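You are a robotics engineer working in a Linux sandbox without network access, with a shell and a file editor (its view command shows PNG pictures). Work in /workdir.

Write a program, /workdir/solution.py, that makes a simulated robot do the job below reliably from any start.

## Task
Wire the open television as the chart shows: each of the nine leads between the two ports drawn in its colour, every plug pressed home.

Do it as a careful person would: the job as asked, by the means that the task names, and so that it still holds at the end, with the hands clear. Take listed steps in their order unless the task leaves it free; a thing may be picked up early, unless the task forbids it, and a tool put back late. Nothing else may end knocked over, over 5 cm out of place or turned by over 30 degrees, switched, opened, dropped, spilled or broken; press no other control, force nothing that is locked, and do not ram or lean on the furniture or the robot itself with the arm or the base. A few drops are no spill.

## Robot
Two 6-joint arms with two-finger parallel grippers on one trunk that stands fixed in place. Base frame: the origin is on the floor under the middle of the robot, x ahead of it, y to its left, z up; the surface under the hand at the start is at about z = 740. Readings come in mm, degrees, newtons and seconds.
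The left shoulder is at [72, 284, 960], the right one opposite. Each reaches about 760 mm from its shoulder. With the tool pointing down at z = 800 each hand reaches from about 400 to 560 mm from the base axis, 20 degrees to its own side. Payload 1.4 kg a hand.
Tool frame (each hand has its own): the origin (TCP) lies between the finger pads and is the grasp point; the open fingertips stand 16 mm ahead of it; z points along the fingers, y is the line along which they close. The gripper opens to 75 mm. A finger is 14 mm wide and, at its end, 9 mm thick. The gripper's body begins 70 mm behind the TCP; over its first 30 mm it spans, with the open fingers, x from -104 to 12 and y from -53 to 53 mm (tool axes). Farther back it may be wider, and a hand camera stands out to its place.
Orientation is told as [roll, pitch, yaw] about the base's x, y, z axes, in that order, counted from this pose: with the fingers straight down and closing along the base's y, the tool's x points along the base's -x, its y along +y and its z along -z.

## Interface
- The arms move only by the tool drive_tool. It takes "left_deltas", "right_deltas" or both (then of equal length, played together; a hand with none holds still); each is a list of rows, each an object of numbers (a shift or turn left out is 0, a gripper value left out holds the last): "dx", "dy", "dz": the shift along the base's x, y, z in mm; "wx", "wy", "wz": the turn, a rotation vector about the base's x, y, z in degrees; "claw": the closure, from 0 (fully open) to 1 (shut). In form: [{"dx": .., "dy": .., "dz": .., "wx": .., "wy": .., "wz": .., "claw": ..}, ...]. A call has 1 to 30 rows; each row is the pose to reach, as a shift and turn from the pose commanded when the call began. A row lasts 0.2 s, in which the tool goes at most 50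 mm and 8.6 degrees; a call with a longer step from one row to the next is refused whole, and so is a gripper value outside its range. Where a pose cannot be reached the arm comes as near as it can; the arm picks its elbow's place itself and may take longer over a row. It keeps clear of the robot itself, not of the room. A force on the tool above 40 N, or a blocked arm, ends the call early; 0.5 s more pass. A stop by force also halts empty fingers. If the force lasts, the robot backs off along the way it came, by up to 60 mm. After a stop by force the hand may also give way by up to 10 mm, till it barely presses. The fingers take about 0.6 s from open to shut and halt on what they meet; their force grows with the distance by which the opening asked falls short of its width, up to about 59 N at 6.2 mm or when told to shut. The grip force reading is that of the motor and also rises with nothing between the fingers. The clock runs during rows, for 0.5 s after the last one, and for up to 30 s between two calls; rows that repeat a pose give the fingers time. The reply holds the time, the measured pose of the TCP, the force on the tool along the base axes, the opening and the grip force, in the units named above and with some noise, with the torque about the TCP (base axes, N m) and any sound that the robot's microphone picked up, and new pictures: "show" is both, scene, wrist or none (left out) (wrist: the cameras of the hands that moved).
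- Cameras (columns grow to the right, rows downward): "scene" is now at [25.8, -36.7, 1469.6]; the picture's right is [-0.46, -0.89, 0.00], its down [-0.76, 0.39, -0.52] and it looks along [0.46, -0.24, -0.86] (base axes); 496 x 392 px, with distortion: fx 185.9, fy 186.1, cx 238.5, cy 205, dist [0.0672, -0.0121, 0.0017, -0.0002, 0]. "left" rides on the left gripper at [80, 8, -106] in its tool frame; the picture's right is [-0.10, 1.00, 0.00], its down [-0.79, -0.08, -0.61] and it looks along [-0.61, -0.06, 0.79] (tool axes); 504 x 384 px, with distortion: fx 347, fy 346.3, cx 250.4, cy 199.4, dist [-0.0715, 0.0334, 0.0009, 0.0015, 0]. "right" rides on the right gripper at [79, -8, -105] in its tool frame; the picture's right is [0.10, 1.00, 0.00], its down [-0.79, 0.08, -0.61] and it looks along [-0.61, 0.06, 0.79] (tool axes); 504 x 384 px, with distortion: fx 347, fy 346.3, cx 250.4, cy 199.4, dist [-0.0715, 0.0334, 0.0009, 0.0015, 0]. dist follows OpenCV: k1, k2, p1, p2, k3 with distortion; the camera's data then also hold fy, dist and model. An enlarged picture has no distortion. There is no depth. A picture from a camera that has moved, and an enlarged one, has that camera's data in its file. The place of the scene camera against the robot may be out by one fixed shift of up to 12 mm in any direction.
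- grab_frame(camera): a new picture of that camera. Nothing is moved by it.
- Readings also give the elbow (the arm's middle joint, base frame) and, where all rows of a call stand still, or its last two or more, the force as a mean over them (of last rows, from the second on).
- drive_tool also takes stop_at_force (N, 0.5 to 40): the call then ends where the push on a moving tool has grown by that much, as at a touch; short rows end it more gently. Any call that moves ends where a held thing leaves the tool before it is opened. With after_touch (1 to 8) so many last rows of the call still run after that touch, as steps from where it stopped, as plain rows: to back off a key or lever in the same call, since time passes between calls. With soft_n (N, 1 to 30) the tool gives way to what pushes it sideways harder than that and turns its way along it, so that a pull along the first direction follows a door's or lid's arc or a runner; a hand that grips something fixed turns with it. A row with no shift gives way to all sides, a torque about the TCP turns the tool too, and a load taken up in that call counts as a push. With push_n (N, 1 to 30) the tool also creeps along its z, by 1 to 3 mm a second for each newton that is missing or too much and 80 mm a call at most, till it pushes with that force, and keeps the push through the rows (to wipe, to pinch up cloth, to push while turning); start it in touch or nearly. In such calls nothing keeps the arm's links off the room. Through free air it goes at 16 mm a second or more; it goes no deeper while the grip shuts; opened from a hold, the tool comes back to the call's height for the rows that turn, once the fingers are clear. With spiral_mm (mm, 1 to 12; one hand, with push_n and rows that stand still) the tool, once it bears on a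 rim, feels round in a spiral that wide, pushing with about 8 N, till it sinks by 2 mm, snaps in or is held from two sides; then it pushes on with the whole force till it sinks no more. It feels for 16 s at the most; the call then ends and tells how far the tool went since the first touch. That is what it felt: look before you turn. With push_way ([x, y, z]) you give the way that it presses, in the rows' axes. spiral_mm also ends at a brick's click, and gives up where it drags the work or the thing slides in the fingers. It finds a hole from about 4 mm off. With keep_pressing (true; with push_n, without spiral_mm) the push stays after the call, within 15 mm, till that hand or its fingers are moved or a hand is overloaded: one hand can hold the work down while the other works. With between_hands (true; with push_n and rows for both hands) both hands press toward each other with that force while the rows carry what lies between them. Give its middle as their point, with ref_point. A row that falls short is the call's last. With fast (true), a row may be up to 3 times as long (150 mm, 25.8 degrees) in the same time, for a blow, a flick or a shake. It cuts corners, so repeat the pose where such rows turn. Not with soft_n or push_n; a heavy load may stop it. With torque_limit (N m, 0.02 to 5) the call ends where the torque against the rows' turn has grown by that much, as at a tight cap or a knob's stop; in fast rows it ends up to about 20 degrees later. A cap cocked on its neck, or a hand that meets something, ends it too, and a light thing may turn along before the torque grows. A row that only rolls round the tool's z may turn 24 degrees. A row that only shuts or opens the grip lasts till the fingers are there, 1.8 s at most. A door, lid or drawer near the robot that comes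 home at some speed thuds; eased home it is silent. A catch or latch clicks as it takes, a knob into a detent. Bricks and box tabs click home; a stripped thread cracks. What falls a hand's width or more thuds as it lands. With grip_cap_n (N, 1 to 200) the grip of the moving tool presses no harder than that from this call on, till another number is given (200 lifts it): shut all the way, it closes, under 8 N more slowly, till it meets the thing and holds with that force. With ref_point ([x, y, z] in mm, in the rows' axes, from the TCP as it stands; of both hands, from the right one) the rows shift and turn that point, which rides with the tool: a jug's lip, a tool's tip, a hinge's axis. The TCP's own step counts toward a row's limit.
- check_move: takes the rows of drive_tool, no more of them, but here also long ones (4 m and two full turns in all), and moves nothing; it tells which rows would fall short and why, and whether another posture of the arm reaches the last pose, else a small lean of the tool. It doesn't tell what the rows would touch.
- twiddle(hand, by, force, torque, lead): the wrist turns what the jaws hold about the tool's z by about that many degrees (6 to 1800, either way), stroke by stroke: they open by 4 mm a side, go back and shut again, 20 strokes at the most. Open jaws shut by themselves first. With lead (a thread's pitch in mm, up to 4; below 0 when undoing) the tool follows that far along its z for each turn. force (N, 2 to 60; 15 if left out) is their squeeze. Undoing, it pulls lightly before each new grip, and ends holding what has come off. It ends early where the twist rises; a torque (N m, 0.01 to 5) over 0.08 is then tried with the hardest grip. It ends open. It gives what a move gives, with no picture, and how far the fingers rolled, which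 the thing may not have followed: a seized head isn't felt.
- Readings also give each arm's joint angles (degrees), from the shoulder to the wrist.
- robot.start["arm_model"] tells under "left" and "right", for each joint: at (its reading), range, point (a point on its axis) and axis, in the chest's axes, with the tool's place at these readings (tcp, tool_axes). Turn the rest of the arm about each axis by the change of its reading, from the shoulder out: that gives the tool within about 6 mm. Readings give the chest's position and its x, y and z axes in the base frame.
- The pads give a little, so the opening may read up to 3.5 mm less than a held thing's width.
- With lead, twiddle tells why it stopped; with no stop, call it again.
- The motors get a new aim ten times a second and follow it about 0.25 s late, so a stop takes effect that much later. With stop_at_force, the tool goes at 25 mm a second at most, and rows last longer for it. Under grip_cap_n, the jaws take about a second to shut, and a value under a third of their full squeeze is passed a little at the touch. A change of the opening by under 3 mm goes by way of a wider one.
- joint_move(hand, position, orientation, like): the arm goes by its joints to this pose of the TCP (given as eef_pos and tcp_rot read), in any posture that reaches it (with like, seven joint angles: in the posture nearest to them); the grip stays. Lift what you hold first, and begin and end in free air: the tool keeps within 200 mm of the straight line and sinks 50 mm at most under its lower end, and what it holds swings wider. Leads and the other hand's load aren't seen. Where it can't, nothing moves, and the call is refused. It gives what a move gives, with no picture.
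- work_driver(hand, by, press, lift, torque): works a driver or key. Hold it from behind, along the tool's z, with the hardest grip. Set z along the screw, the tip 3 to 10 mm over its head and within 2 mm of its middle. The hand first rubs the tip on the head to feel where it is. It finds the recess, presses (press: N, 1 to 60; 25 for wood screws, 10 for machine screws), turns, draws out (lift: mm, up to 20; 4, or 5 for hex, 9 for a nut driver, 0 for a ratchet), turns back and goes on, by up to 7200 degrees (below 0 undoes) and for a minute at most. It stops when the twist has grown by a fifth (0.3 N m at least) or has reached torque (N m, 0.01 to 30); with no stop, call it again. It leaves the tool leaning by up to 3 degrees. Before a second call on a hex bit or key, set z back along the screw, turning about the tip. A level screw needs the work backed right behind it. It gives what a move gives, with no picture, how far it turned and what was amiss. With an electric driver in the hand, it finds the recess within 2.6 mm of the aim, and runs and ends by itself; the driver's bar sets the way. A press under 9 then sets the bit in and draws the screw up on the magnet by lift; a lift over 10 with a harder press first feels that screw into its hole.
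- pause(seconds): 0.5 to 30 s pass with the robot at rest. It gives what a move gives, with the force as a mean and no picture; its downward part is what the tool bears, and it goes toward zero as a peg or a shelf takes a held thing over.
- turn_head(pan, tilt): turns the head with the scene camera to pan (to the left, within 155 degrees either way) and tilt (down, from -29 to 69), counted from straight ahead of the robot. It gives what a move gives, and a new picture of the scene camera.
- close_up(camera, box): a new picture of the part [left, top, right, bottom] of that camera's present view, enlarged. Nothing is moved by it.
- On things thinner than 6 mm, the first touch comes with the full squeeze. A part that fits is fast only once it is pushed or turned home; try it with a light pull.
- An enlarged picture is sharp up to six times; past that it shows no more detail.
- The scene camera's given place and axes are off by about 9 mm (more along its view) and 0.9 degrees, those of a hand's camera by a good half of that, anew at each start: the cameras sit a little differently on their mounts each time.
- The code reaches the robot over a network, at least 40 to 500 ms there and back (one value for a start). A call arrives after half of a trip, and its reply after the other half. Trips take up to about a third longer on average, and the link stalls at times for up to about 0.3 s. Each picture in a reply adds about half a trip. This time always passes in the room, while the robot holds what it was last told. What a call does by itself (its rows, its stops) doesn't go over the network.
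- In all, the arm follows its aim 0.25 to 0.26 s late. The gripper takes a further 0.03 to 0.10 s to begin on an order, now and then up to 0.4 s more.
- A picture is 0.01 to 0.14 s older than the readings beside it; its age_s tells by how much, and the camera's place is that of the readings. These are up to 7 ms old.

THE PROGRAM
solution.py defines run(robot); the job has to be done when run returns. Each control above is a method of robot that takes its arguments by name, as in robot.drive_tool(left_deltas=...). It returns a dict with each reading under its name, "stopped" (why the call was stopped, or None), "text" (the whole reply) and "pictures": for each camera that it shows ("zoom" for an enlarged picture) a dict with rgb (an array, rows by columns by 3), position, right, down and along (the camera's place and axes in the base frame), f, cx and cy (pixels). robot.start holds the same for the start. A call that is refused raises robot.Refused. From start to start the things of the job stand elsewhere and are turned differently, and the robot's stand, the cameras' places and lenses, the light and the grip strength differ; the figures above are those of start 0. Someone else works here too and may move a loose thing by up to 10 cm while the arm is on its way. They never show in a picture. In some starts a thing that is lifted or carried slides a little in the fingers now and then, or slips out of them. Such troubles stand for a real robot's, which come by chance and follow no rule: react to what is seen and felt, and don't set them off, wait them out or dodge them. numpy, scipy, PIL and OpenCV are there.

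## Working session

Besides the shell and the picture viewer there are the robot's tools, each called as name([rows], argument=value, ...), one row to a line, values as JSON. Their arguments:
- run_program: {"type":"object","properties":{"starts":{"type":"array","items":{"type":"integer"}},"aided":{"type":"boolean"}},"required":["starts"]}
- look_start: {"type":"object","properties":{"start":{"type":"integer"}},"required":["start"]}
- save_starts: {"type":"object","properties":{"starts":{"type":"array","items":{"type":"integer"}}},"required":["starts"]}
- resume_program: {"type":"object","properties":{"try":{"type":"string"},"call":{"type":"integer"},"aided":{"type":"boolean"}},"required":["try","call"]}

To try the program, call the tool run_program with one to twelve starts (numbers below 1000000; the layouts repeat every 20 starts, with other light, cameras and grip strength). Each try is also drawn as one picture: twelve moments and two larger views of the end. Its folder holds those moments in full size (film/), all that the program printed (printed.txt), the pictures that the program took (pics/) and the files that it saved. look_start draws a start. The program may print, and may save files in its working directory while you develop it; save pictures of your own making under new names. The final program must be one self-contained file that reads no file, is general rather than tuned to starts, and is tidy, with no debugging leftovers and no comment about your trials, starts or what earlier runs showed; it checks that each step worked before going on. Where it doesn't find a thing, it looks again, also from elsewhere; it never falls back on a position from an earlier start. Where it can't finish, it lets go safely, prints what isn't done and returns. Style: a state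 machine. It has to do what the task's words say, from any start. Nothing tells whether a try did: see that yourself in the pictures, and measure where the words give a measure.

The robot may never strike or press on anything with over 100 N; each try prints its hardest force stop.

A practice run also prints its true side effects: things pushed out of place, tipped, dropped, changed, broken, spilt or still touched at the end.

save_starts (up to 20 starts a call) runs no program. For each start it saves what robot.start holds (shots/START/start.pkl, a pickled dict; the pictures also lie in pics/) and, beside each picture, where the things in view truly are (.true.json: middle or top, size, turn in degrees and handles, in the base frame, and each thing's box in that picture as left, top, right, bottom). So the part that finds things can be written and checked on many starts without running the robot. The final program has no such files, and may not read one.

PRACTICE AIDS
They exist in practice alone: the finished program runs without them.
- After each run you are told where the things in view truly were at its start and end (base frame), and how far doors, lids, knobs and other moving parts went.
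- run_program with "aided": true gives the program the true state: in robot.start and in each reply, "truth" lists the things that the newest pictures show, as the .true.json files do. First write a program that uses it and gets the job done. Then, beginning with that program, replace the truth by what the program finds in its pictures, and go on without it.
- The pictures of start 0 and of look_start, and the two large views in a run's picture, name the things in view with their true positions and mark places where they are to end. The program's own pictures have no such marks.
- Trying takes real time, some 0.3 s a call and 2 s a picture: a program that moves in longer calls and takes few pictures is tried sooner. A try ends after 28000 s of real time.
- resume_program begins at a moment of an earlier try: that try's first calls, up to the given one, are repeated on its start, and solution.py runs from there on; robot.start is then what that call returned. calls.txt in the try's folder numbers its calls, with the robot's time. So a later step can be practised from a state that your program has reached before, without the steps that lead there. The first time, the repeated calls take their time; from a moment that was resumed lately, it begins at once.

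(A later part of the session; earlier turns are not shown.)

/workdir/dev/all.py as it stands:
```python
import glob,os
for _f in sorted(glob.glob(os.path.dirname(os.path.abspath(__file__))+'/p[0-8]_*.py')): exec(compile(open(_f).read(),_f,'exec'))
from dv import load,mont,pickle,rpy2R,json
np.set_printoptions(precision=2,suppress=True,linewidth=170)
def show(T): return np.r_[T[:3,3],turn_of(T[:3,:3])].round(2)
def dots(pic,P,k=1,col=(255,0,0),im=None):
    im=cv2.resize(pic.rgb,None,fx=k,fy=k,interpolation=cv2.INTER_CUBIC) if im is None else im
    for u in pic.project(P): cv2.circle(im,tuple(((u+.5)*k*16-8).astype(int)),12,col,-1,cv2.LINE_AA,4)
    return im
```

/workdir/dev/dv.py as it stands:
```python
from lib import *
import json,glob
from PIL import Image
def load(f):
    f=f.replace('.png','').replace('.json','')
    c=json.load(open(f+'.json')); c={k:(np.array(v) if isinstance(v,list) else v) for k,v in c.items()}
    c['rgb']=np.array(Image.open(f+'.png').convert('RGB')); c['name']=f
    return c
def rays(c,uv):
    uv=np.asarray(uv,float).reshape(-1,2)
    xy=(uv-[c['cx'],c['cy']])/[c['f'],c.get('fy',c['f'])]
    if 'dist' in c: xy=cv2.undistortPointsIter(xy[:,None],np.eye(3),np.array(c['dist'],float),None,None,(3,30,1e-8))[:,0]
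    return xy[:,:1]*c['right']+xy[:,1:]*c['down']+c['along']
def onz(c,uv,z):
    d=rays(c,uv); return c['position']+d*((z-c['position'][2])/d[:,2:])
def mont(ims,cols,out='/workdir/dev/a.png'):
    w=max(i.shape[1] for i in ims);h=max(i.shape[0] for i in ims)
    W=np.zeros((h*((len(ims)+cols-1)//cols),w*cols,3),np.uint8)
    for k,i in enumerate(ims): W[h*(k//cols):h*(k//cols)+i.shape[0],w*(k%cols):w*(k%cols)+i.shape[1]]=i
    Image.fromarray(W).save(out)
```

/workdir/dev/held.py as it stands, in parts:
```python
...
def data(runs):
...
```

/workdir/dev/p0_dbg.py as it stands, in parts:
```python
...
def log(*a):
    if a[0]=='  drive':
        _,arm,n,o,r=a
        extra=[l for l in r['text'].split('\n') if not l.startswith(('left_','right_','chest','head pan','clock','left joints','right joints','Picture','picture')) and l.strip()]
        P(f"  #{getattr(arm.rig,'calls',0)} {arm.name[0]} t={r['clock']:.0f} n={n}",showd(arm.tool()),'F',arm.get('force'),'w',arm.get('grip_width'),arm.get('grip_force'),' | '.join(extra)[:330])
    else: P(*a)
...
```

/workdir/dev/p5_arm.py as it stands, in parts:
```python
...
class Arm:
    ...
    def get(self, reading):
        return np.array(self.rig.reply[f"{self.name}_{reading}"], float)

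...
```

run_program(starts=[0,2,3,4,5,7,9,11,12,13,14,17], aided=true)

```text
start 0: the program ran to its end; ended at 116 s after 78 calls; force stops 0; side effects: tw yellow a is still touched; picture: runs/028_start0/film.png
truly, at the start (base frame, mm): yellow lead middle [388.0, -165.0, 746.0]; yellow plug middle [275.0, -165.0, 748.0], turned -90.0 degrees; yellow plug middle [501.0, -165.0, 748.0], turned -90.0 degrees; blue lead middle [388.0, -200.0, 746.0]; blue plug middle [275.0, -200.0, 748.0], turned -90.0 degrees; blue plug middle [501.0, -200.0, 748.0], turned -90.0 degrees; brown lead middle [388.0, -235.0, 746.0]; brown plug middle [275.0, -235.0, 748.0], turned -90.0 degrees; brown plug middle [501.0, -235.0, 748.0], turned -90.0 degrees; green lead middle [388.0, -270.0, 746.0]; green plug middle [275.0, -270.0, 748.0], turned -90.0 degrees; green plug middle [501.0, -270.0, 748.0], turned -90.0 degrees; white lead middle [388.0, -305.0, 746.0]; white plug middle [275.0, -305.0, 748.0], turned -90.0 degrees; white plug middle [501.0, -305.0, 748.0], turned -90.0 degrees; pink lead middle [388.0, -340.0, 746.0]
truly, at the end (base frame, mm): yellow lead middle [340.0, 56.0, 823.0]; yellow plug middle [264.0, 57.0, 812.0], turned -89.0 degrees; yellow plug middle [444.0, 56.0, 784.0], turned -88.0 degrees; blue lead middle [388.0, -201.0, 746.0]; blue plug middle [275.0, -200.0, 748.0], turned -90.0 degrees; blue plug middle [501.0, -201.0, 748.0], turned -90.0 degrees; brown lead middle [388.0, -235.0, 746.0]; brown plug middle [275.0, -235.0, 748.0], turned -90.0 degrees; green lead middle [388.0, -270.0, 746.0]; green plug middle [275.0, -270.0, 748.0], turned -90.0 degrees; white lead middle [388.0, -305.0, 746.0]; white plug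 middle [275.0, -305.0, 748.0], turned -90.0 degrees; white plug middle [501.0, -305.0, 748.0], turned -90.0 degrees; pink lead middle [388.0, -340.0, 746.0]; pink plug middle [501.0, -340.0, 748.0], turned -90.0 degrees; purple lead middle [388.0, -375.0, 746.0]

start 2: the program ran to its end; ended at 126 s after 81 calls; force stops 0; side effects: none; picture: runs/028_start2/film.png
truly, at the start (base frame, mm): yellow lead middle [391.0, -218.0, 746.0]; yellow plug middle [278.0, -211.0, 748.0], turned -94.0 degrees; yellow plug middle [504.0, -226.0, 748.0], turned -94.0 degrees; blue lead middle [389.0, -253.0, 746.0]; blue plug middle [276.0, -246.0, 748.0], turned -94.0 degrees; blue plug middle [501.0, -261.0, 748.0], turned -94.0 degrees; brown lead middle [386.0, -288.0, 746.0]; brown plug middle [274.0, -280.0, 748.0], turned -94.0 degrees; brown plug middle [499.0, -296.0, 748.0], turned -94.0 degrees; green lead middle [384.0, -323.0, 746.0]; green plug middle [271.0, -315.0, 748.0], turned -94.0 degrees; green plug middle [497.0, -331.0, 748.0], turned -94.0 degrees; white lead middle [382.0, -358.0, 746.0]; white plug middle [269.0, -350.0, 748.0], turned -94.0 degrees; white plug middle [494.0, -366.0, 748.0], turned -94.0 degrees; pink lead middle [379.0, -393.0, 746.0]
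truly, at the end (base frame, mm): yellow lead middle [391.0, -217.0, 746.0]; yellow plug middle [279.0, -210.0, 748.0], turned -94.0 degrees; yellow plug middle [504.0, -225.0, 748.0], turned -94.0 degrees; blue lead middle [389.0, -252.0, 746.0]; blue plug middle [276.0, -245.0, 748.0], turned -94.0 degrees; blue plug middle [502.0, -260.0, 748.0], turned -94.0 degrees; brown lead middle [386.0, -287.0, 746.0]; brown plug middle [274.0, -280.0, 748.0], turned -94.0 degrees; brown plug middle [499.0, -295.0, 748.0], turned -94.0 degrees; green lead middle [388.0, -58.0, 787.0]; green plug middle [280.0, -39.0, 779.0], turned -98.0 degrees; green plug middle [499.0, -79.0, 775.0], turned -101.0 degrees; white lead middle [381.0, -357.0, 746.0]; white plug middle [269.0, -350.0, 748.0], turned -94.0 degrees; white plug middle [494.0, -365.0, 748.0], turned -94.0 degrees; pink plug middle [266.0, -385.0, 748.0], turned -94.0 degrees

start 3: the program ran to its end; ended at 124 s after 81 calls; force stops 0; side effects: tw blue b is still touched; picture: runs/028_start3/film.png
truly, at the start (base frame, mm): yellow lead middle [382.0, -165.0, 746.0]; yellow plug middle [269.0, -174.0, 748.0], turned -86.0 degrees; yellow plug middle [494.0, -157.0, 748.0], turned -86.0 degrees; blue lead middle [384.0, -200.0, 746.0]; blue plug middle [272.0, -209.0, 748.0], turned -86.0 degrees; blue plug middle [497.0, -191.0, 748.0], turned -86.0 degrees; brown lead middle [387.0, -235.0, 746.0]; brown plug middle [274.0, -244.0, 748.0], turned -86.0 degrees; brown plug middle [500.0, -226.0, 748.0], turned -86.0 degrees; green lead middle [390.0, -270.0, 746.0]; green plug middle [277.0, -278.0, 748.0], turned -86.0 degrees; green plug middle [502.0, -261.0, 748.0],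 turned -86.0 degrees; white lead middle [392.0, -305.0, 746.0]; white plug middle [280.0, -313.0, 748.0], turned -86.0 degrees; white plug middle [505.0, -296.0, 748.0], turned -86.0 degrees; pink lead middle [395.0, -340.0, 746.0]
truly, at the end (base frame, mm): yellow lead middle [382.0, -161.0, 746.0]; yellow plug middle [269.0, -168.0, 748.0], turned -83.0 degrees; blue lead middle [373.0, 17.0, 799.0]; blue plug middle [349.0, -85.0, 763.0], turned -3.0 degrees; blue plug middle [434.0, 91.0, 824.0], turned -91.0 degrees; brown lead middle [387.0, -235.0, 746.0]; brown plug middle [274.0, -244.0, 748.0], turned -86.0 degrees; green lead middle [390.0, -270.0, 746.0]; green plug middle [502.0, -261.0, 748.0], turned -86.0 degrees; white lead middle [392.0, -305.0, 746.0]; white plug middle [505.0, -296.0, 748.0], turned -86.0 degrees; pink lead middle [395.0, -340.0, 746.0]; pink plug middle [508.0, -331.0, 748.0], turned -86.0 degrees; purple lead middle [398.0, -375.0, 746.0]; purple plug middle [285.0, -383.0, 748.0], turned -86.0 degrees; purple plug middle [510.0, -366.0, 748.0], turned -86.0 degrees

start 4: the program ran to its end; ended at 156 s after 104 calls; force stops 0; side effects: none; picture: runs/028_start4/film.png
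truly, at the start (base frame, mm): yellow lead middle [350.0, -215.0, 746.0]; yellow plug middle [237.0, -212.0, 748.0], turned -92.0 degrees; blue lead middle [349.0, -250.0, 746.0]; blue plug middle [236.0, -247.0, 748.0], turned -92.0 degrees; blue plug middle [462.0, -253.0, 748.0], turned -92.0 degrees; brown lead middle [348.0, -285.0, 746.0]; brown plug middle [235.0, -282.0, 748.0], turned -92.0 degrees; brown plug middle [461.0, -288.0, 748.0], turned -92.0 degrees; green lead middle [347.0, -320.0, 746.0]; green plug middle [234.0, -317.0, 748.0], turned -92.0 degrees; green plug middle [460.0, -323.0, 748.0], turned -92.0 degrees; white lead middle [346.0, -355.0, 746.0]; white plug middle [233.0, -352.0, 748.0], turned -92.0 degrees; white plug middle [459.0, -358.0, 748.0], turned -92.0 degrees; pink lead middle [345.0, -390.0, 746.0]; pink plug middle [232.0, -387.0, 748.0], turned -92.0 degrees
truly, at the end (base frame, mm): yellow lead middle [350.0, -215.0, 746.0]; yellow plug middle [237.0, -212.0, 748.0], turned -92.0 degrees; yellow plug middle [463.0, -218.0, 748.0], turned -92.0 degrees; blue lead middle [350.0, -250.0, 746.0]; blue plug middle [237.0, -247.0, 748.0], turned -92.0 degrees; blue plug middle [463.0, -253.0, 748.0], turned -91.0 degrees; brown lead middle [349.0, -285.0, 746.0]; brown plug middle [236.0, -283.0, 748.0], turned -92.0 degrees; brown plug middle [462.0, -288.0, 748.0], turned -91.0 degrees; green lead middle [347.0, -320.0, 746.0]; green plug middle [234.0, -317.0, 748.0], turned -91.0 degrees; green plug middle [460.0, -323.0, 748.0], turned -92.0 degrees; white lead middle [346.0, -355.0, 746.0]; white plug middle [233.0, -352.0, 748.0], turned -91.0 degrees; white plug middle [459.0, -358.0, 748.0], turned -92.0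 degrees; pink lead middle [345.0, -390.0, 746.0]

start 5: the program ran to its end; ended at 189 s after 104 calls; force stops 0; side effects: none; picture: runs/028_start5/film.png
truly, at the start (base frame, mm): yellow lead middle [407.0, -176.0, 746.0]; yellow plug middle [294.0, -169.0, 748.0], turned -93.0 degrees; yellow plug middle [520.0, -182.0, 748.0], turned -93.0 degrees; blue lead middle [405.0, -211.0, 746.0]; blue plug middle [292.0, -204.0, 748.0], turned -93.0 degrees; blue plug middle [518.0, -217.0, 748.0], turned -93.0 degrees; brown lead middle [403.0, -246.0, 746.0]; brown plug middle [290.0, -239.0, 748.0], turned -93.0 degrees; brown plug middle [516.0, -252.0, 748.0], turned -93.0 degrees; green lead middle [401.0, -281.0, 746.0]; green plug middle [288.0, -274.0, 748.0], turned -93.0 degrees; green plug middle [514.0, -287.0, 748.0], turned -93.0 degrees; white lead middle [399.0, -316.0, 746.0]; white plug middle [286.0, -309.0, 748.0], turned -93.0 degrees; white plug middle [512.0, -322.0, 748.0], turned -93.0 degrees; pink lead middle [397.0, -350.0, 746.0]
truly, at the end (base frame, mm): yellow lead middle [409.0, -170.0, 746.0]; yellow plug middle [297.0, -163.0, 748.0], turned -92.0 degrees; blue lead middle [407.0, -204.0, 746.0]; blue plug middle [294.0, -198.0, 748.0], turned -93.0 degrees; brown lead middle [405.0, -239.0, 746.0]; brown plug middle [292.0, -233.0, 748.0], turned -92.0 degrees; green lead middle [402.0, -274.0, 746.0]; green plug middle [289.0, -268.0, 748.0], turned -92.0 degrees; green plug middle [515.0, -282.0, 748.0], turned -95.0 degrees; white lead middle [399.0, -309.0, 746.0]; white plug middle [512.0, -317.0, 748.0], turned -95.0 degrees; pink lead middle [397.0, -344.0, 746.0]; pink plug middle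 [284.0, -337.0, 748.0], turned -92.0 degrees; pink plug middle [509.0, -352.0, 748.0], turned -95.0 degrees; purple lead middle [394.0, -379.0, 746.0]; purple plug middle [281.0, -372.0, 748.0], turned -93.0 degrees

start 7: the program ran to its end; ended at 131 s after 87 calls; force stops 0; side effects: none; picture: runs/028_start7/film.png
truly, at the start (base frame, mm): yellow lead middle [346.0, -215.0, 746.0]; yellow plug middle [233.0, -213.0, 748.0], turned -91.0 degrees; yellow plug middle [459.0, -218.0, 748.0], turned -91.0 degrees; blue lead middle [345.0, -250.0, 746.0]; blue plug middle [232.0, -248.0, 748.0], turned -91.0 degrees; blue plug middle [458.0, -253.0, 748.0], turned -91.0 degrees; brown lead middle [344.0, -285.0, 746.0]; brown plug middle [231.0, -283.0, 748.0], turned -91.0 degrees; brown plug middle [457.0, -288.0, 748.0], turned -91.0 degrees; green lead middle [343.0, -320.0, 746.0]; green plug middle [231.0, -318.0, 748.0], turned -91.0 degrees; green plug middle [456.0, -323.0, 748.0], turned -91.0 degrees; white lead middle [343.0, -355.0, 746.0]; white plug middle [230.0, -353.0, 748.0], turned -91.0 degrees; white plug middle [456.0, -358.0, 748.0], turned -91.0 degrees; pink lead middle [342.0, -390.0, 746.0]
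truly, at the end (base frame, mm): yellow lead middle [347.0, -214.0, 746.0]; yellow plug middle [234.0, -211.0, 748.0], turned -91.0 degrees; yellow plug middle [460.0, -217.0, 748.0], turned -92.0 degrees; blue lead middle [346.0, -249.0, 746.0]; blue plug middle [233.0, -246.0, 748.0], turned -91.0 degrees; blue plug middle [459.0, -252.0, 748.0], turned -92.0 degrees; brown lead middle [345.0, -284.0, 746.0]; brown plug middle [232.0, -281.0, 748.0], turned -91.0 degrees; brown plug middle [458.0, -287.0, 748.0], turned -92.0 degrees; green lead middle [344.0, -319.0, 746.0]; green plug middle [231.0, -316.0, 748.0], turned -91.0 degrees; green plug middle [457.0, -322.0, 748.0], turned -92.0 degrees; white lead middle [343.0, -354.0, 746.0]; white plug middle [230.0, -351.0, 748.0], turned -91.0 degrees; white plug middle [456.0, -357.0, 748.0], turned -92.0 degrees; pink lead middle [342.0, -389.0, 746.0]

start 9: the program ran to its end; ended at 157 s after 104 calls; force stops 0; side effects: none; picture: runs/028_start9/film.png
truly, at the start (base frame, mm): yellow lead middle [338.0, -165.0, 746.0]; yellow plug middle [225.0, -165.0, 748.0], turned -90.0 degrees; yellow plug middle [451.0, -165.0, 748.0], turned -90.0 degrees; blue lead middle [338.0, -200.0, 746.0]; blue plug middle [225.0, -200.0, 748.0], turned -90.0 degrees; blue plug middle [451.0, -200.0, 748.0], turned -90.0 degrees; brown lead middle [338.0, -235.0, 746.0]; brown plug middle [225.0, -235.0, 748.0], turned -90.0 degrees; brown plug middle [451.0, -235.0, 748.0], turned -90.0 degrees; green lead middle [338.0, -270.0, 746.0]; green plug middle [225.0, -270.0, 748.0], turned -90.0 degrees; green plug middle [451.0, -270.0, 748.0], turned -90.0 degrees; white lead middle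 [338.0, -305.0, 746.0]; white plug middle [225.0, -305.0, 748.0], turned -90.0 degrees; white plug middle [451.0, -305.0, 748.0], turned -90.0 degrees; pink lead middle [338.0, -340.0, 746.0]
truly, at the end (base frame, mm): yellow lead middle [338.0, -165.0, 746.0]; yellow plug middle [225.0, -165.0, 748.0], turned -90.0 degrees; yellow plug middle [451.0, -165.0, 748.0], turned -90.0 degrees; blue lead middle [338.0, -200.0, 746.0]; blue plug middle [225.0, -200.0, 748.0], turned -90.0 degrees; brown lead middle [338.0, -235.0, 746.0]; brown plug middle [225.0, -235.0, 748.0], turned -90.0 degrees; brown plug middle [451.0, -235.0, 748.0], turned -90.0 degrees; green lead middle [338.0, -270.0, 746.0]; green plug middle [451.0, -270.0, 748.0], turned -90.0 degrees; white lead middle [438.0, 68.0, 779.0]; white plug middle [338.0, 85.0, 796.0], turned -94.0 degrees; white plug middle [541.0, 38.0, 745.0], turned -109.0 degrees; pink lead middle [338.0, -340.0, 746.0]; pink plug middle [451.0, -340.0, 748.0], turned -90.0 degrees; red lead middle [338.0, -410.0, 746.0]

start 11: the program ran to its end; ended at 139 s after 81 calls; force stops 0; side effects: none; picture: runs/028_start11/film.png
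truly, at the start (base frame, mm): yellow lead middle [401.0, -225.0, 746.0]; yellow plug middle [289.0, -212.0, 748.0], turned -97.0 degrees; yellow plug middle [513.0, -239.0, 748.0], turned -97.0 degrees; blue lead middle [397.0, -260.0, 746.0]; blue plug middle [284.0, -246.0, 748.0], turned -97.0 degrees; blue plug middle [509.0, -274.0, 748.0], turned -97.0 degrees; brown lead middle [392.0, -295.0, 746.0]; brown plug middle [280.0, -281.0, 748.0], turned -97.0 degrees; brown plug middle [505.0, -308.0, 748.0], turned -97.0 degrees; green lead middle [388.0, -329.0, 746.0]; green plug middle [276.0, -316.0, 748.0], turned -97.0 degrees; green plug middle [500.0, -343.0, 748.0], turned -97.0 degrees; white lead middle [384.0, -364.0, 746.0]; white plug middle [272.0, -351.0, 748.0], turned -97.0 degrees; white plug middle [496.0, -378.0, 748.0], turned -97.0 degrees; pink lead middle [380.0, -399.0, 746.0]
truly, at the end (base frame, mm): yellow lead middle [434.0, -35.0, 786.0]; yellow plug middle [328.0, -60.0, 784.0], turned -76.0 degrees; blue lead middle [396.0, -261.0, 746.0]; blue plug middle [284.0, -247.0, 748.0], turned -97.0 degrees; blue plug middle [509.0, -274.0, 748.0], turned -97.0 degrees; brown lead middle [392.0, -296.0, 746.0]; brown plug middle [280.0, -282.0, 748.0], turned -97.0 degrees; brown plug middle [505.0, -309.0, 748.0], turned -97.0 degrees; green lead middle [388.0, -330.0, 746.0]; green plug middle [501.0, -344.0, 748.0], turned -97.0 degrees; white lead middle [384.0, -365.0, 746.0]; white plug middle [496.0, -378.0, 748.0], turned -97.0 degrees; pink lead middle [380.0, -400.0, 746.0]; pink plug middle [492.0, -413.0, 748.0], turned -97.0 degrees; open television middle [407.0, 68.0, 766.0], turned -90.0 degrees; lead tray middle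 [384.0, -365.0, 744.0], turned -97.0 degrees

start 12: the program crashed; ended at 30 s after 17 calls; force stops 0; side effects: none; picture: runs/028_start12/film.png
truly, at the start (base frame, mm): yellow lead middle [393.0, -123.0, 746.0]; yellow plug middle [281.0, -117.0, 748.0], turned -93.0 degrees; yellow plug middle [506.0, -130.0, 748.0], turned -93.0 degrees; blue lead middle [391.0, -158.0, 746.0]; blue plug middle [278.0, -151.0, 748.0], turned -93.0 degrees; blue plug middle [504.0, -165.0, 748.0], turned -93.0 degrees; brown lead middle [389.0, -193.0, 746.0]; brown plug middle [276.0, -186.0, 748.0], turned -93.0 degrees; brown plug middle [502.0, -200.0, 748.0], turned -93.0 degrees; green lead middle [387.0, -228.0, 746.0]; green plug middle [274.0, -221.0, 748.0], turned -93.0 degrees; green plug middle [500.0, -235.0, 748.0], turned -93.0 degrees; white lead middle [385.0, -263.0, 746.0]; white plug middle [272.0, -256.0, 748.0], turned -93.0 degrees; white plug middle [498.0, -270.0, 748.0], turned -93.0 degrees; pink lead middle [383.0, -298.0, 746.0]
truly, at the end (base frame, mm): yellow lead middle [393.0, -123.0, 746.0]; yellow plug middle [281.0, -117.0, 748.0], turned -93.0 degrees; yellow plug middle [506.0, -130.0, 748.0], turned -93.0 degrees; blue lead middle [391.0, -158.0, 746.0]; blue plug middle [278.0, -151.0, 748.0], turned -93.0 degrees; blue plug middle [504.0, -165.0, 748.0], turned -93.0 degrees; brown lead middle [389.0, -193.0, 746.0]; brown plug middle [276.0, -186.0, 748.0], turned -93.0 degrees; brown plug middle [502.0, -200.0, 748.0], turned -93.0 degrees; green lead middle [387.0, -228.0, 746.0]; green plug middle [274.0, -221.0, 748.0], turned -93.0 degrees; green plug middle [500.0, -235.0, 748.0], turned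 -93.0 degrees; white lead middle [385.0, -263.0, 746.0]; white plug middle [272.0, -256.0, 748.0], turned -93.0 degrees; white plug middle [498.0, -270.0, 748.0], turned -93.0 degrees; pink lead middle [383.0, -298.0, 746.0]
Traceback (most recent call last):
  File "solution.py", line 1032, in run
    H,light=grab(R,tray_plug(rig,things,col,facing<0),col,w,25 if facing>0 else -35,facing,side=-2*(col=='yellow')*facing)
            ~~~~^^^^^^^^^^^^^^^^^^^^^^^^^^^^^^^^^^^^^^^^^^^^^^^^^^^^^^^^^^^^^^^^^^^^^^^^^^^^^^^^^^^^^^^^^^^^^^^^^^^^^^^^^^
  File "solution.py", line 955, in grab
    assert light>5
           ^^^^^^^
AssertionError

start 13: the program ran to its end; ended at 135 s after 90 calls; force stops 0; side effects: none; picture: runs/028_start13/film.png
truly, at the start (base frame, mm): yellow lead middle [340.0, -167.0, 746.0]; yellow plug middle [227.0, -167.0, 748.0], turned -90.0 degrees; yellow plug middle [453.0, -168.0, 748.0], turned -90.0 degrees; blue lead middle [340.0, -202.0, 746.0]; blue plug middle [227.0, -202.0, 748.0], turned -90.0 degrees; blue plug middle [453.0, -203.0, 748.0], turned -90.0 degrees; brown lead middle [340.0, -237.0, 746.0]; brown plug middle [227.0, -237.0, 748.0], turned -90.0 degrees; brown plug middle [453.0, -238.0, 748.0], turned -90.0 degrees; green lead middle [340.0, -272.0, 746.0]; green plug middle [227.0, -272.0, 748.0], turned -90.0 degrees; green plug middle [453.0, -273.0, 748.0], turned -90.0 degrees; white lead middle [340.0, -307.0, 746.0]; white plug middle [227.0, -307.0, 748.0], turned -90.0 degrees; white plug middle [453.0, -308.0, 748.0], turned -90.0 degrees; pink lead middle [340.0, -342.0, 746.0]
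truly, at the end (base frame, mm): yellow lead middle [338.0, -169.0, 746.0]; yellow plug middle [225.0, -169.0, 748.0], turned -90.0 degrees; yellow plug middle [451.0, -168.0, 748.0], turned -89.0 degrees; blue lead middle [338.0, -205.0, 746.0]; blue plug middle [225.0, -205.0, 748.0], turned -90.0 degrees; blue plug middle [451.0, -203.0, 748.0], turned -89.0 degrees; brown lead middle [339.0, -239.0, 746.0]; brown plug middle [226.0, -239.0, 748.0], turned -90.0 degrees; brown plug middle [452.0, -238.0, 748.0], turned -90.0 degrees; green lead middle [339.0, -274.0, 746.0]; green plug middle [226.0, -273.0, 748.0], turned -91.0 degrees; green plug middle [452.0, -273.0, 748.0], turned -89.0 degrees; white lead middle [339.0, -307.0, 746.0]; white plug middle [226.0, -309.0, 748.0], turned -90.0 degrees; white plug middle [452.0, -308.0, 748.0], turned -91.0 degrees; pink lead middle [324.0, 5.0, 789.0]

start 14: the program ran to its end; ended at 153 s after 97 calls; force stops 0; side effects: none; picture: runs/028_start14/film.png
truly, at the start (base frame, mm): yellow lead middle [336.0, -171.0, 746.0]; yellow plug middle [223.0, -174.0, 748.0], turned -89.0 degrees; blue lead middle [337.0, -206.0, 746.0]; blue plug middle [224.0, -209.0, 748.0], turned -89.0 degrees; blue plug middle [450.0, -204.0, 748.0], turned -89.0 degrees; brown lead middle [337.0, -241.0, 746.0]; brown plug middle [224.0, -244.0, 748.0], turned -89.0 degrees; brown plug middle [450.0, -239.0, 748.0], turned -89.0 degrees; green lead middle [338.0, -276.0, 746.0]; green plug middle [225.0, -279.0, 748.0], turned -89.0 degrees; green plug middle [451.0, -274.0, 748.0], turned -89.0 degrees; white lead middle [339.0, -311.0, 746.0]; white plug middle [226.0, -314.0, 748.0], turned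 -89.0 degrees; white plug middle [452.0, -309.0, 748.0], turned -89.0 degrees; pink lead middle [339.0, -346.0, 746.0]; pink plug middle [227.0, -348.0, 748.0], turned -89.0 degrees
truly, at the end (base frame, mm): yellow lead middle [336.0, -171.0, 746.0]; yellow plug middle [223.0, -174.0, 748.0], turned -89.0 degrees; yellow plug middle [449.0, -169.0, 748.0], turned -89.0 degrees; blue lead middle [337.0, -206.0, 746.0]; blue plug middle [224.0, -209.0, 748.0], turned -89.0 degrees; blue plug middle [450.0, -204.0, 748.0], turned -89.0 degrees; brown lead middle [337.0, -241.0, 746.0]; brown plug middle [224.0, -244.0, 748.0], turned -89.0 degrees; brown plug middle [450.0, -239.0, 748.0], turned -89.0 degrees; green lead middle [338.0, -276.0, 746.0]; green plug middle [225.0, -279.0, 748.0], turned -89.0 degrees; green plug middle [451.0, -274.0, 748.0], turned -89.0 degrees; white lead middle [339.0, -311.0, 746.0]; white plug middle [452.0, -309.0, 748.0], turned -89.0 degrees; pink lead middle [339.0, -346.0, 746.0]; pink plug middle [452.0, -344.0, 748.0], turned -89.0 degrees

start 17: the program ran to its end; ended at 137 s after 81 calls; force stops 0; side effects: none; picture: runs/028_start17/film.png
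truly, at the start (base frame, mm): yellow lead middle [334.0, -169.0, 746.0]; yellow plug middle [221.0, -174.0, 748.0], turned -87.0 degrees; yellow plug middle [447.0, -165.0, 748.0], turned -87.0 degrees; blue lead middle [336.0, -204.0, 746.0]; blue plug middle [223.0, -209.0, 748.0], turned -87.0 degrees; blue plug middle [448.0, -199.0, 748.0], turned -87.0 degrees; brown lead middle [337.0, -239.0, 746.0]; brown plug middle [224.0, -244.0, 748.0], turned -87.0 degrees; brown plug middle [450.0, -234.0, 748.0], turned -87.0 degrees; green lead middle [339.0, -274.0, 746.0]; green plug middle [226.0, -279.0, 748.0], turned -87.0 degrees; green plug middle [452.0, -269.0, 748.0], turned -87.0 degrees; white lead middle [340.0, -309.0, 746.0]; white plug middle [227.0, -314.0, 748.0], turned -87.0 degrees; white plug middle [453.0, -304.0, 748.0], turned -87.0 degrees; pink lead middle [342.0, -344.0, 746.0]
truly, at the end (base frame, mm): yellow lead middle [334.0, -170.0, 746.0]; yellow plug middle [221.0, -175.0, 748.0], turned -87.0 degrees; yellow plug middle [447.0, -165.0, 748.0], turned -87.0 degrees; blue lead middle [335.0, -205.0, 746.0]; blue plug middle [222.0, -210.0, 748.0], turned -88.0 degrees; brown lead middle [337.0, -240.0, 746.0]; brown plug middle [224.0, -245.0, 748.0], turned -87.0 degrees; green lead middle [367.0, 34.0, 781.0]; green plug middle [286.0, -25.0, 776.0], turned 179.0 degrees; green plug middle [474.0, 64.0, 776.0], turned 6.0 degrees; white lead middle [340.0, -310.0, 746.0]; white plug middle [227.0, -314.0, 748.0], turned -87.0 degrees; white plug middle [453.0, -305.0, 748.0], turned -87.0 degrees; pink lead middle [342.0, -345.0, 746.0]; pink plug middle [229.0, -349.0, 748.0], turned -87.0 degrees; pink plug middle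 [455.0, -340.0, 748.0], turned -87.0 degrees
```

```bash
cd /workdir/runs; for s in 0 2 3; do echo == $s; grep -v "^  #\|^sight\|lay room" 028_start$s/log.txt | sed 's/array//g' | cut -c1-110 | tr -s ' ' | tr '\n' ';' | cut -c1-2600; echo; done
```

```text
== 0
set [233.7 -9.3 802.5 0.9 1. 1.6] 0.6400066959369487;layout 0 ('yellow', 1, 5, (185, 90), 0);grab room 29.657988004822784;plug [ 4.1 -146.6 -41.6] 178.8865990067941 0.89;plug [ 5.5 -145.8 -39.1] -179.71682794869707 0.91;floor by touch -39.56755347381043 by sight -42.46324026273146;H [-1. 0. 14.] 61.00684757503958; held 17 picked true 65 est 54 1.13 ([275.0, -163.0, 748.0], -90.0, 90); held 21 carried true 66 est 56 1.19 ([366.0, 11.0, 968.0], -87.0, 56);leans -20 25 -20 25 want 10; held 30 push true 61 est 56 1.02 ([255.0, 60.0, 812.0], -89.0, 40);PUSH lean -20 tilt 46 -> 41 wanted 0 lead 3.0; held 38 push true 38 est 30 1.04 ([261.0, 59.0, 812.0], -89.0, 22);PUSH lean -16 tilt 45 -> 22 wanted 0 lead 10.5; held 46 push true 19 est -4 0.99 ([262.0, 57.0, 811.0], -88.0, 10);PUSH lean 5 tilt 43 -> 24 wanted 15 lead 12.0; held 54 push true 25 est -10 0.92 ([263.0, 58.0, 812.0], -88.0, 17);PUSH lean 5 tilt 24 -> 30 wanted 15 lead 12.0; held 62 push true 28 est -11 0.89 ([262.0, 58.0, 812.0], -88.0, 19);PUSH lean 5 tilt 30 -> 33 wanted 15 lead 12.0; held 70 push true 28 est -11 0.89 ([264.0, 57.0, 811.0], -89.0, 19);PUSH lean 5 tilt 33 -> 33 wanted 15 lead 12.0; held 78 push true 27 est -15 0.75 ([264.0, 57.0, 812.0], -89.0, 19);PUSH lean 5 tilt 33 -> 32 wanted 15 lead 12.0;

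== 2
set [314.8 -25.9 785.9 -0.2 -0.4 5. ] 0.7457008112308591;layout 2 ('green', 0, 4, (175, -90), 1);grab room 28.99454628607579;plug [ -71.5 -298.9 -50.7] 171.52751768511777 0.99;plug [ -71.1 -295.2 -53.7] 171.59195257088362 0.92;floor by touch -51.31409860485756 by sight -57.47378244250574;H [-1.5 0. 13.8] 61.95768342785548; held 18 picked true 64 est 63 1.08 ([271.0, -316.0, 749.0], -93.0, 90); held 23 carried true 64 est 50 1.02 ([306.0, -33.0, 818.0], -87.0, 53);RELAX -1.5 9.7 43.1;RELAX -0.8 10.4 0.0;leans -20 30 -20 30 want 10; held 33 push true 85 est 52 0.75 ([282.0, -32.0, 780.0], -99.0, 66);PUSH lean -19 tilt 45 -> 66 wanted 0 lead 3.0; held 41 push true 82 est 18 0.69 ([280.0, -38.0, 779.0], -99.0, 62);PUSH lean -20 tilt 65 -> 62 wanted 0 lead 12.0; held 49 push true 81 est 14 0.68 ([280.0, -38.0, 779.0], -99.0, 61);PUSH lean -20 tilt 62 -> 61 wanted 0 lead 12.0; held 57 push true 81 est 16 0.71 ([280.0, -39.0, 779.0], -98.0, 61);PUSH lean -20 tilt 61 -> 61 wanted 0 lead 12.0; held 65 push true 81 est 16 0.69 ([280.0, -39.0, 779.0], -98.0, 61);PUSH lean -20 tilt 61 -> 61 wanted 0 lead 12.0; held 73 push true 81 est 18 0.7 ([280.0, -39.0, 779.0], -98.0, 61);PUSH lean -20 tilt 61 -> 61 wanted 0 lead 12.0; held 81 push true 81 est 15 0.69 ([280.0, -39.0, 779.0], -98.0, 61);PUSH lean -20 tilt 61 -> 61 wanted 0 lead 12.0;

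== 3
set [263.9 31.2 782.2 -0.8 0.2 -1.3] 0.7168666616758768;layout 3 ('blue', 13, 16, (-20, 20), 0);grab room 57.04401232486856;plug [ 251.4 -215.5 -52.9] 3.9629363041106473 0.99;plug [ 250.8 -213.8 -51.2] 4.067100034880749 0.83;floor by touch -54.906032104492716 by sight -54.874520661323444;H [ 4.7 0. 12.3] -51.50985046621083; held 17 picked true -54 est -12 0.62 ([497.0, -191.0, 748.0], -86.0, 90); held 21 carried true -52 est -20 0.28 ([418.0, -94.0, 861.0], -85.0, 47);leans -40 -25 -40 -25 want 30; held 30 push true -52 est -14 0.47 ([436.0, 92.0, 822.0], -90.0, 78);PUSH lean -25 tilt 77 -> 77 wanted 0 lead 3.0; held 38 push true -53 est -14 0.49 ([434.0, 88.0, 822.0], -91.0, 78);PUSH lean -25 tilt 77 -> 78 wanted 0 lead 12.0; held 47 push true -53 est -14 0.46 ([435.0, 93.0, 824.0], -90.0, 78);PUSH lean -25 tilt 78 -> 78 wanted 0 lead 12.0; held 56 push true -53 est -14 0.45 ([437.0, 91.0, 825.0], -91.0, 78);PUSH lean -25 tilt 78 -> 78 wanted 0 lead 12.0; held 65 push true -54 est -14 0.49 ([438.0, 93.0, 826.0], -91.0, 79);PUSH lean -25 tilt 78 -> 79 wanted 0 lead 12.0; held 73 push true -54 est -14 0.51 ([434.0, 89.0, 821.0], -91.0, 79);PUSH lean -25 tilt 79 -> 79 wanted 0 lead 12.0; held 81 push true -53 est -14 0.47 ([434.0, 91.0, 824.0], -91.0, 79);PUSH lean -25 tilt 79 -> 78 wanted 0 lead 12.0;
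```

```bash
cd /workdir/runs; cat > ../dev/lg.sh <<'E'
#!/bin/bash
# lg.sh run pattern maxchars starts...
r=$1;p=$2;m=$3;shift 3
for s in "$@"; do echo "== $s"; grep -E "$p" /workdir/runs/${r}_start$s/log.txt | sed 's/array//g;s/np.float64//g;s/np.True_/T/g' | sed -E 's/([0-9]\.[0-9]{2})[0-9]+/\1/g' | cut -c1-130 | tr -s ' ' | tr '\n' ';' | cut -c1-$m; echo; done
E
chmod +x ../dev/lg.sh; ../dev/lg.sh 028 "PUSH|INSERT|TOUCH|hover|down|pressed|slot|RELAX|^B|leans|picked|carried" 1150 4 5 7 9 11 13 14 17; ../dev/lg.sh 028 "." 1500 12
```

```text
== 4
 held 19 picked true -55 est -15 0.54 None; held 24 carried true -55 est -10 0.28 None;RELAX -1.5 12.3 51.0;RELAX -0.8 13.4 0.1;leans -40 10 -40 10 want 10;PUSH lean 10 tilt 45 -> 22 wanted 0 lead 3.0;PUSH lean -13 tilt 45 -> 24 wanted 3 lead 7.4;PUSH lean -25 tilt 36 -> 15 wanted 15 lead 11.5; held 55 hover true 10 est -12 0.29 None; held 58 hover true 10 est -20 0.23 None; slot [-0.4 -0.5 -0.3] 0.65; slot [-0.3 -0.1 -0.3] 0.94;TOUCH tip [ 1.9 2.8 -3.5] depth -4.6; slot [-0. 0.6 0. ] 0.0; down [ 0.7 0.6 -7.2] False None; pressed [ 1.8 0.8 -11.5] False;INSERT 0 1 False; slot [-0.1 0.6 -0. ] 1.0; hover [0.2 0.5 3. ]; slot [ 0.2 -0.6 0.1] 1.0; hover [0.8 0.9 1.7]; slot [-0.3 0.5 -0.2] 1.0; hover [0. 0. 2.3]; slot [0.2 0. 0.2] 0.0; down [-0.2 -0.3 -6.6] False None; pressed [ 0.7 0.2 -12.2] False;INSERT 1 1 False; slot [0.2 1.5 0.3] 1.0; hover [-0.8 2.2 3. ]; slot [ 0.3 -0.4 0.2] 1.0; hover [ 0.3 -1.8 0.8]; slot [-0.2 0.2 -0.1] 1.0; hover [ 0.3 -0.3 2.5]; slot [0.2 0. 0.2] 0.0; down [ 0.1 0.2 -7.1] False None; pressed [ -0.6 1.4 -12.2] False;INSERT 2 1 False; slot [-0.1 0.2 -0. ] 1.0; hover [0.4 0.6 1.6]; slot [-0.6 0.8 -0.4] 1.0; hover

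== 5
 held 23 picked true 61 est 57 0.89 None; held 27 carried true 61 est 72 -0.09 None;leans -40 -10 -40 -10 want 15;PUSH lean -16 tilt 45 -> 22 wanted 0 lead 3.0;PUSH lean -10 tilt 29 -> 5 wanted 5 lead 7.4; held 48 hover true 15 est -10 0.34 None; held 51 hover true 15 est -12 -0.15 None; slot [-0.3 -0.2 -0.2] 0.82; slot [-0.2 -0.2 -0.2] 0.59;TOUCH tip [-1.4 5.1 -4.4] depth -6.2; slot [ 0.3 -0.9 0.3] 1.0; hover [-1.1 -1.4 2.9]; slot [-0.2 0.7 -0.2] 0.72; hover [1.6 1.4 3.4]; slot [ 0.3 -0.8 0.3] 0.97; hover [ 0.5 -0.6 1.7]; slot [-0. 0.2 0. ] 0.0; down [-0.7 0.7 -5.8] False None; pressed [ 0. 1.8 -7.7] False;INSERT 0 0 False; slot [-0.8 0.7 -0.7] 0.83; hover [-2.3 1.8 1.4]; slot [-0.1 0.2 -0.1] 0.76; hover [1.1 0.1 4. ]; slot [ 0.2 -0.8 0.2] 0.72; hover [ 1.2 -0.5 2.4]; slot [0. 0. 0.] 0.0; down [-0.3 -0.8 -7.9] False None; pressed [ 0.4 0.7 -8.4] False;INSERT 1 0 False; slot [-0.2 -0.2 -0.2] 0.81; hover [-0.7 -0.9 1.4]; slot [-0.2 0. -0.2] 0.71; hover [-1.2 -0.6 0.1]; slot [0.2 0.1 0.2] 0.76; hover [ 1.6 -0.3 2.7]; slot [ 0. -0.2 -0. ] 0.0; down [ 0.7 -0.3 -7.1] False None; pressed [ 0.1 -0. -8.3] False;INSERT 2 0 False; slot [ 0.3 

== 7
 held 17 picked true 63 est 50 1.05 None; held 23 carried true 63 est 52 1.04 None;RELAX -1.5 12.3 0.1;leans -40 15 -40 15 want 10;PUSH lean -18 tilt 45 -> 22 wanted 0 lead 3.0;PUSH lean 5 tilt 45 -> 15 wanted 15 lead 7.4; held 44 hover true 10 est 12 0.19 None; held 47 hover true 10 est -14 0.12 None; slot [-0.6 -0.1 -0.4] 0.65; slot [-0.4 0. -0.3] 1.0;TOUCH tip [ 1.2 6. -3.7] depth -4.9; slot [ 0.4 -1. 0.3] 0.0; down [ 0.5 1. -6. ] False None; pressed [-0.9 0.3 -9.8] False;INSERT 0 1 False; slot [-0.3 1. -0.2] 1.0; hover [-0.4 1.8 2.1]; slot [ 0. -0.1 0. ] 1.0; hover [-0.3 0.4 2.2]; slot [0.2 0. 0.2] 0.0; down [ 0.4 -0.2 -6.4] False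 None; pressed [ 1.2 0.7 -10.1] False;INSERT 1 1 False; slot [0. 0.5 0. ] 1.0; hover [-0.1 0.1 1.6]; slot [-0. 0.5 0. ] 0.0; down [ 0.2 0.2 -6.4] False None; pressed [ -0.6 0.2 -10.2] False;INSERT 2 1 False; slot [-0.5 0.9 -0.4] 1.0; hover [-0.9 0.7 1. ]; slot [ 0.2 -0.3 0.2] 1.0; hover [ 0. -0.6 2.9]; slot [ 0.1 -0.1 0.1] 1.0; hover [ 0. -0. 1.8]; slot [-0. 0.2 0. ] 0.0; down [ 0.2 0.6 -7.3] False None; pressed [ 0.3 0.5 -10. ] False;INSERT 3 1 False;

== 9
 held 19 picked true 65 est 58 0.8 ([225.0, -304.0, 748.0], -90.0, 90); held 23 carried true 60 est 54 0.72 ([400.0, -41.0, 975.0], -97.0, 54);leans -20 15 -20 15 want 10;PUSH lean -15 tilt 45 -> 78 wanted 0 lead 3.0;PUSH lean -20 tilt 73 -> 19 wanted 0 lead 12.0;PUSH lean 5 tilt 44 -> 22 wanted 15 lead 12.0; held 53 hover true 17 est -14 0.68 ([337.0, 86.0, 845.0], -88.0, 0); held 56 hover true 17 est -12 0.75 ([337.0, 86.0, 823.0], -88.0, 0); slot [-0.5 -0.2 -0.5] 0.9; slot [-0.7 0.5 -0.8] 1.0;TOUCH tip [ 1.4 4.7 -4.1] depth -6.2; slot [ 0.1 -0.2 0. ] 1.0; hover [ 0.1 -0.6 2.1]; slot [ 0.5 -0.2 0.5] 0.9; hover [1.7 1.2 4.6]; slot [-0.2 -0.2 -0.2] 0.0; hover [-1.1 -0.1 0.3]; slot [-0.1 0.1 -0.1] 1.0; down [-0.6 0.4 -0.7] False ([339.0, 86.0, 799.0], -87.0, 1);INSERT 0 0 False; slot [ 0.5 -0.5 0.5] 0.9; hover [-0.2 -1.1 1.8]; slot [-0.2 0.3 -0.1] 1.0; hover [-1. -1.9 0.7]; slot [-0.1 0.1 -0.1] 0.83; hover [0.1 1.6 2.8]; slot [0.1 0.2 0.2] 0.0; down [ 1.6 1.7 -5.7] False ([341.0, 87.0, 793.0], -88.0, 1); pressed [ 1.4 2.4 -6.7] False;INSERT 1 0 False; slot [-0.3 0.5 -0.3] 1.0; hover [-0.6 1. 1.3]; slot [-0.3 0.5 -0.3] 1.0; hover [1.6

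== 11
 held 17 picked true 65 est 53 1.05 ([289.0, -210.0, 748.0], -97.0, 90); held 22 carried true 65 est 55 0.91 ([397.0, -36.0, 974.0], -82.0, 55);RELAX -1.5 10.0 10.1;RELAX -0.8 10.5 7.1;RELAX -0.4 9.9 0.1;leans -20 20 -20 20 want 10;PUSH lean -20 tilt 45 -> 61 wanted 0 lead 3.0;PUSH lean -20 tilt 61 -> 61 wanted 0 lead 12.0;PUSH lean -20 tilt 61 -> 61 wanted 0 lead 12.0;PUSH lean -20 tilt 61 -> 61 wanted 0 lead 12.0;PUSH lean -20 tilt 61 -> 61 wanted 0 lead 12.0;PUSH lean -20 tilt 61 -> 61 wanted 0 lead 12.0;PUSH lean -20 tilt 61 -> 61 wanted 0 lead 12.0;

== 13
 held 22 picked true 65 est 68 1.05 ([226.0, -344.0, 748.0], -90.0, 90); held 27 carried true 62 est 52 1.16 ([370.0, 28.0, 970.0], -64.0, 54);RELAX -1.5 10.4 10.2;RELAX -0.8 10.5 6.8;RELAX -0.4 10.5 7.2;RELAX 0 10.5 0.1;leans -15 30 -15 30 want 10;PUSH lean -15 tilt 47 -> 23 wanted 0 lead 3.0;PUSH lean 5 tilt 43 -> 15 wanted 15 lead 7.6; held 51 hover true 10 est -6 0.06 None; held 54 hover true 10 est 44 0.22 None; slot [-0.1 -0.1 -0.1] 0.91; slot [-0.2 -0. -0.2] 0.68;TOUCH tip [-0.1 5.1 -5. ] depth -6.3; slot [ 1.2 -0.8 0.9] 0.0; down [ 0.6 0.4 -6.5] False None; pressed [-0. 1.6 -8.5] False;INSERT 0 1 False; slot [-0.5 0.2 -0.3] 1.0; hover [-0.2 -0.1 2.2]; slot [ 0.6 -0.5 0.5] 0.0; down [ 0.7 0.7 -7.7] False None; pressed [ 0.2 1.1 -8.8] False;INSERT 1 1 False; slot [-0.3 0.4 -0.2] 1.0; hover [-0.2 0.9 2.9]; slot [-0. 0.1 -0. ] 1.0; hover [0.1 0.3 1.7]; slot [ 2.3 -0.2 1.9] 0.0; down [-0.4 -0.6 -7.2] False None; pressed [-0.8 0.7 -9. ] False;INSERT 2 1 False; slot [-0.4 0.1 -0.3] 1.0; hover [-0.5 -0.1 1.3]; slot [ 2.1 -0.2 1.8] 0.07; down [ 0.2 -0.8 -7.2] False None; pressed [-0.7 -0.2 -8.8] False;INSERT 3 1 False;

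== 14
 held 22 picked true -54 est -5 0.6 None; held 26 carried true -54 est -19 -0.01 None;leans -40 -5 -40 -5 want 10;PUSH lean -5 tilt 59 -> 30 wanted 0 lead 3.0;PUSH lean -20 tilt 45 -> 10 wanted 10 lead 8.7; held 46 hover true 10 est 31 0.25 None; held 49 hover true 10 est 4 0.35 None; slot [ 0. -0.1 -0. ] 1.0; slot [ 0.1 -0.1 0.1] 1.0;TOUCH tip [ 1.2 4.5 -3.6] depth -4.4; slot [ 0. -0.4 -0. ] 1.0; hover [-0.4 -1. 0.1]; slot [ 0.3 -0. 0.2] 1.0; hover [ 0.6 -0.4 2.3]; slot [-0.2 0.5 -0.1] 0.0; down [-0.1 0.7 -6.3] False None; pressed [ 0.2 0.5 -13.8] False;INSERT 0 0 False; slot [-0.2 0.3 -0.1] 1.0; hover [-0.5 0.8 2.1]; slot [ 0.4 -0.5 0.2] 1.0; hover [ 1.1 -0.5 3. ]; slot [-0. 0. -0.] 1.0; hover [-0.3 -0. 2. ]; slot [ 0.4 -0.5 0.3] 0.0; down [-0.7 -0.2 -7.5] False None; pressed [ 0.8 1.1 -14.4] False;INSERT 1 0 False; slot [-0.2 0.8 -0.1] 0.0; hover [-0.7 -0.9 -0.9]; slot [ 0. -0.1 0. ] 1.0; hover [0.5 0.3 5. ]; slot [-0.2 -0. -0.1] 0.0; down [ 0.1 1.1 -8.6] False None; pressed [ 0.7 1.5 -14.5] False;INSERT 2 0 False; slot [-0.5 0.9 -0.3] 1.0; hover [-0.1 1.4 2.8]; slot [ 0.3 -0.5 0.2] 1.0; hover [-0.9 -0.2 1.1]; slot [-0.1 -0.2 -0.

== 17
 held 17 picked true 64 est 66 1.09 ([225.0, -278.0, 749.0], -88.0, 90); held 22 carried true 62 est 63 1.23 ([373.0, 7.0, 978.0], -52.0, 54);RELAX -1.5 9.5 53.8;RELAX -0.8 10.2 0.0;leans -25 15 -25 15 want 10;PUSH lean -17 tilt 45 -> 90 wanted 0 lead 3.0;PUSH lean -25 tilt 82 -> 90 wanted 0 lead 12.0;PUSH lean -25 tilt 90 -> 90 wanted 0 lead 12.0;PUSH lean -25 tilt 90 -> 90 wanted 0 lead 12.0;PUSH lean -25 tilt 90 -> 90 wanted 0 lead 12.0;PUSH lean -25 tilt 90 -> 90 wanted 0 lead 12.0;PUSH lean -25 tilt 90 -> 90 wanted 0 lead 12.0;

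== 12
 #1 l t=5 n=20 [ 100.7 581.2 1000.8 0.2 0.6 -0.1] F [ 0. -0.4 -0.2] w 75.1 0.1 ; #2 r t=8 n=9 [ 100.2 -599.2 998.8 0.1 0.5 -0.1] F [ 1.1 -2.2 1. ] w 75.2 0.1 ;set [280.3 28.9 781.2 -1.4 0.4 -0.5] 0.78;layout 12 ('brown', 8, 11, (260, 60), 0); #8 r t=14 n=20 [109.5 -13.3 140.1 3.2 -3.1 -0. ] F [ 2.6 1.2 -2.6] w 75.2 0.1 right hand out of reach, approached as far as;sight [ -2.3 -27.1 -0.6 0.7 3. -1.2] 0.39 [0.7 0.3 1.3 0.3 0.5 0.2];grab room 30.71; #10 r t=17 n=9 [ -3.4 -227.6 32.7 -2.7 27.7 -2. ] F [0.5 0.1 1.9] w 21.4 0.0 ;plug [ 2. -231. -26.8] 177.76 0.34; #12 r t=21 n=12 [ 10.4 -243.1 10.1 -2.5 28.1 -1.6] F [ 1.1 0.6 -0.5] w 21.4 0.1 ; #13 r t=24 n=11 [ 25.3 -231.7 3.7 0.5 24.9 -2.1] F [ 0.4 -0.9 0. ] w 21.4 0.1 ;plug [ 3.1 -233.7 -25.6] 176.42 0.18; #15 r t=27 n=11 [ 25.4 -235. -2.6 0.8 24.9 -3.6] F [-0.5 -0.4 -0.8] w 21.4 0.1 ; #16 r t=28 n=3 [ 26.1 -234.7 -14.4 0.7 24.8 -3.6] F [-0.8 -0.2 1. ] w 21.4 0.1 ; #17 r t=30 n=1 [ 25.9 -234.5 -15.1 0.8 24.8 -3.5] F [-0.1 0.5 0.7] w 0.0 0.0 ;
```

```bash
cd /workdir/dev; cat > zv.py <<'E'
from all import *
import sys,glob
ims=[];cols=int(sys.argv[2])
for a in sys.argv[3:]:
    s,r=(a.split(':')+['0-9999'])[:2];lo,hi=map(int,r.split('-'))
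    for d in pickle.load(open(f'../runs/{sys.argv[1]}_start{s}/data.pkl','rb')):
        if lo<=d['n']<=hi:
            im=cv2.resize(d['rgb'][:,90:414],None,fx=.55,fy=.55,interpolation=cv2.INTER_AREA);cv2.putText(im,f"{s}:{d['n']} {d['tag'][:4]} {d.get('alpha',0):.0f}",(2,205),0,0.45,(255,0,0),1,cv2.LINE_AA);ims.append(im)
mont(ims,cols)
E
python zv.py 028 10 0:0-62 5:0-51 14:0-49 9:0-56 3:0-30 13:0-40 4:0-25
```

```text
(no output)
```

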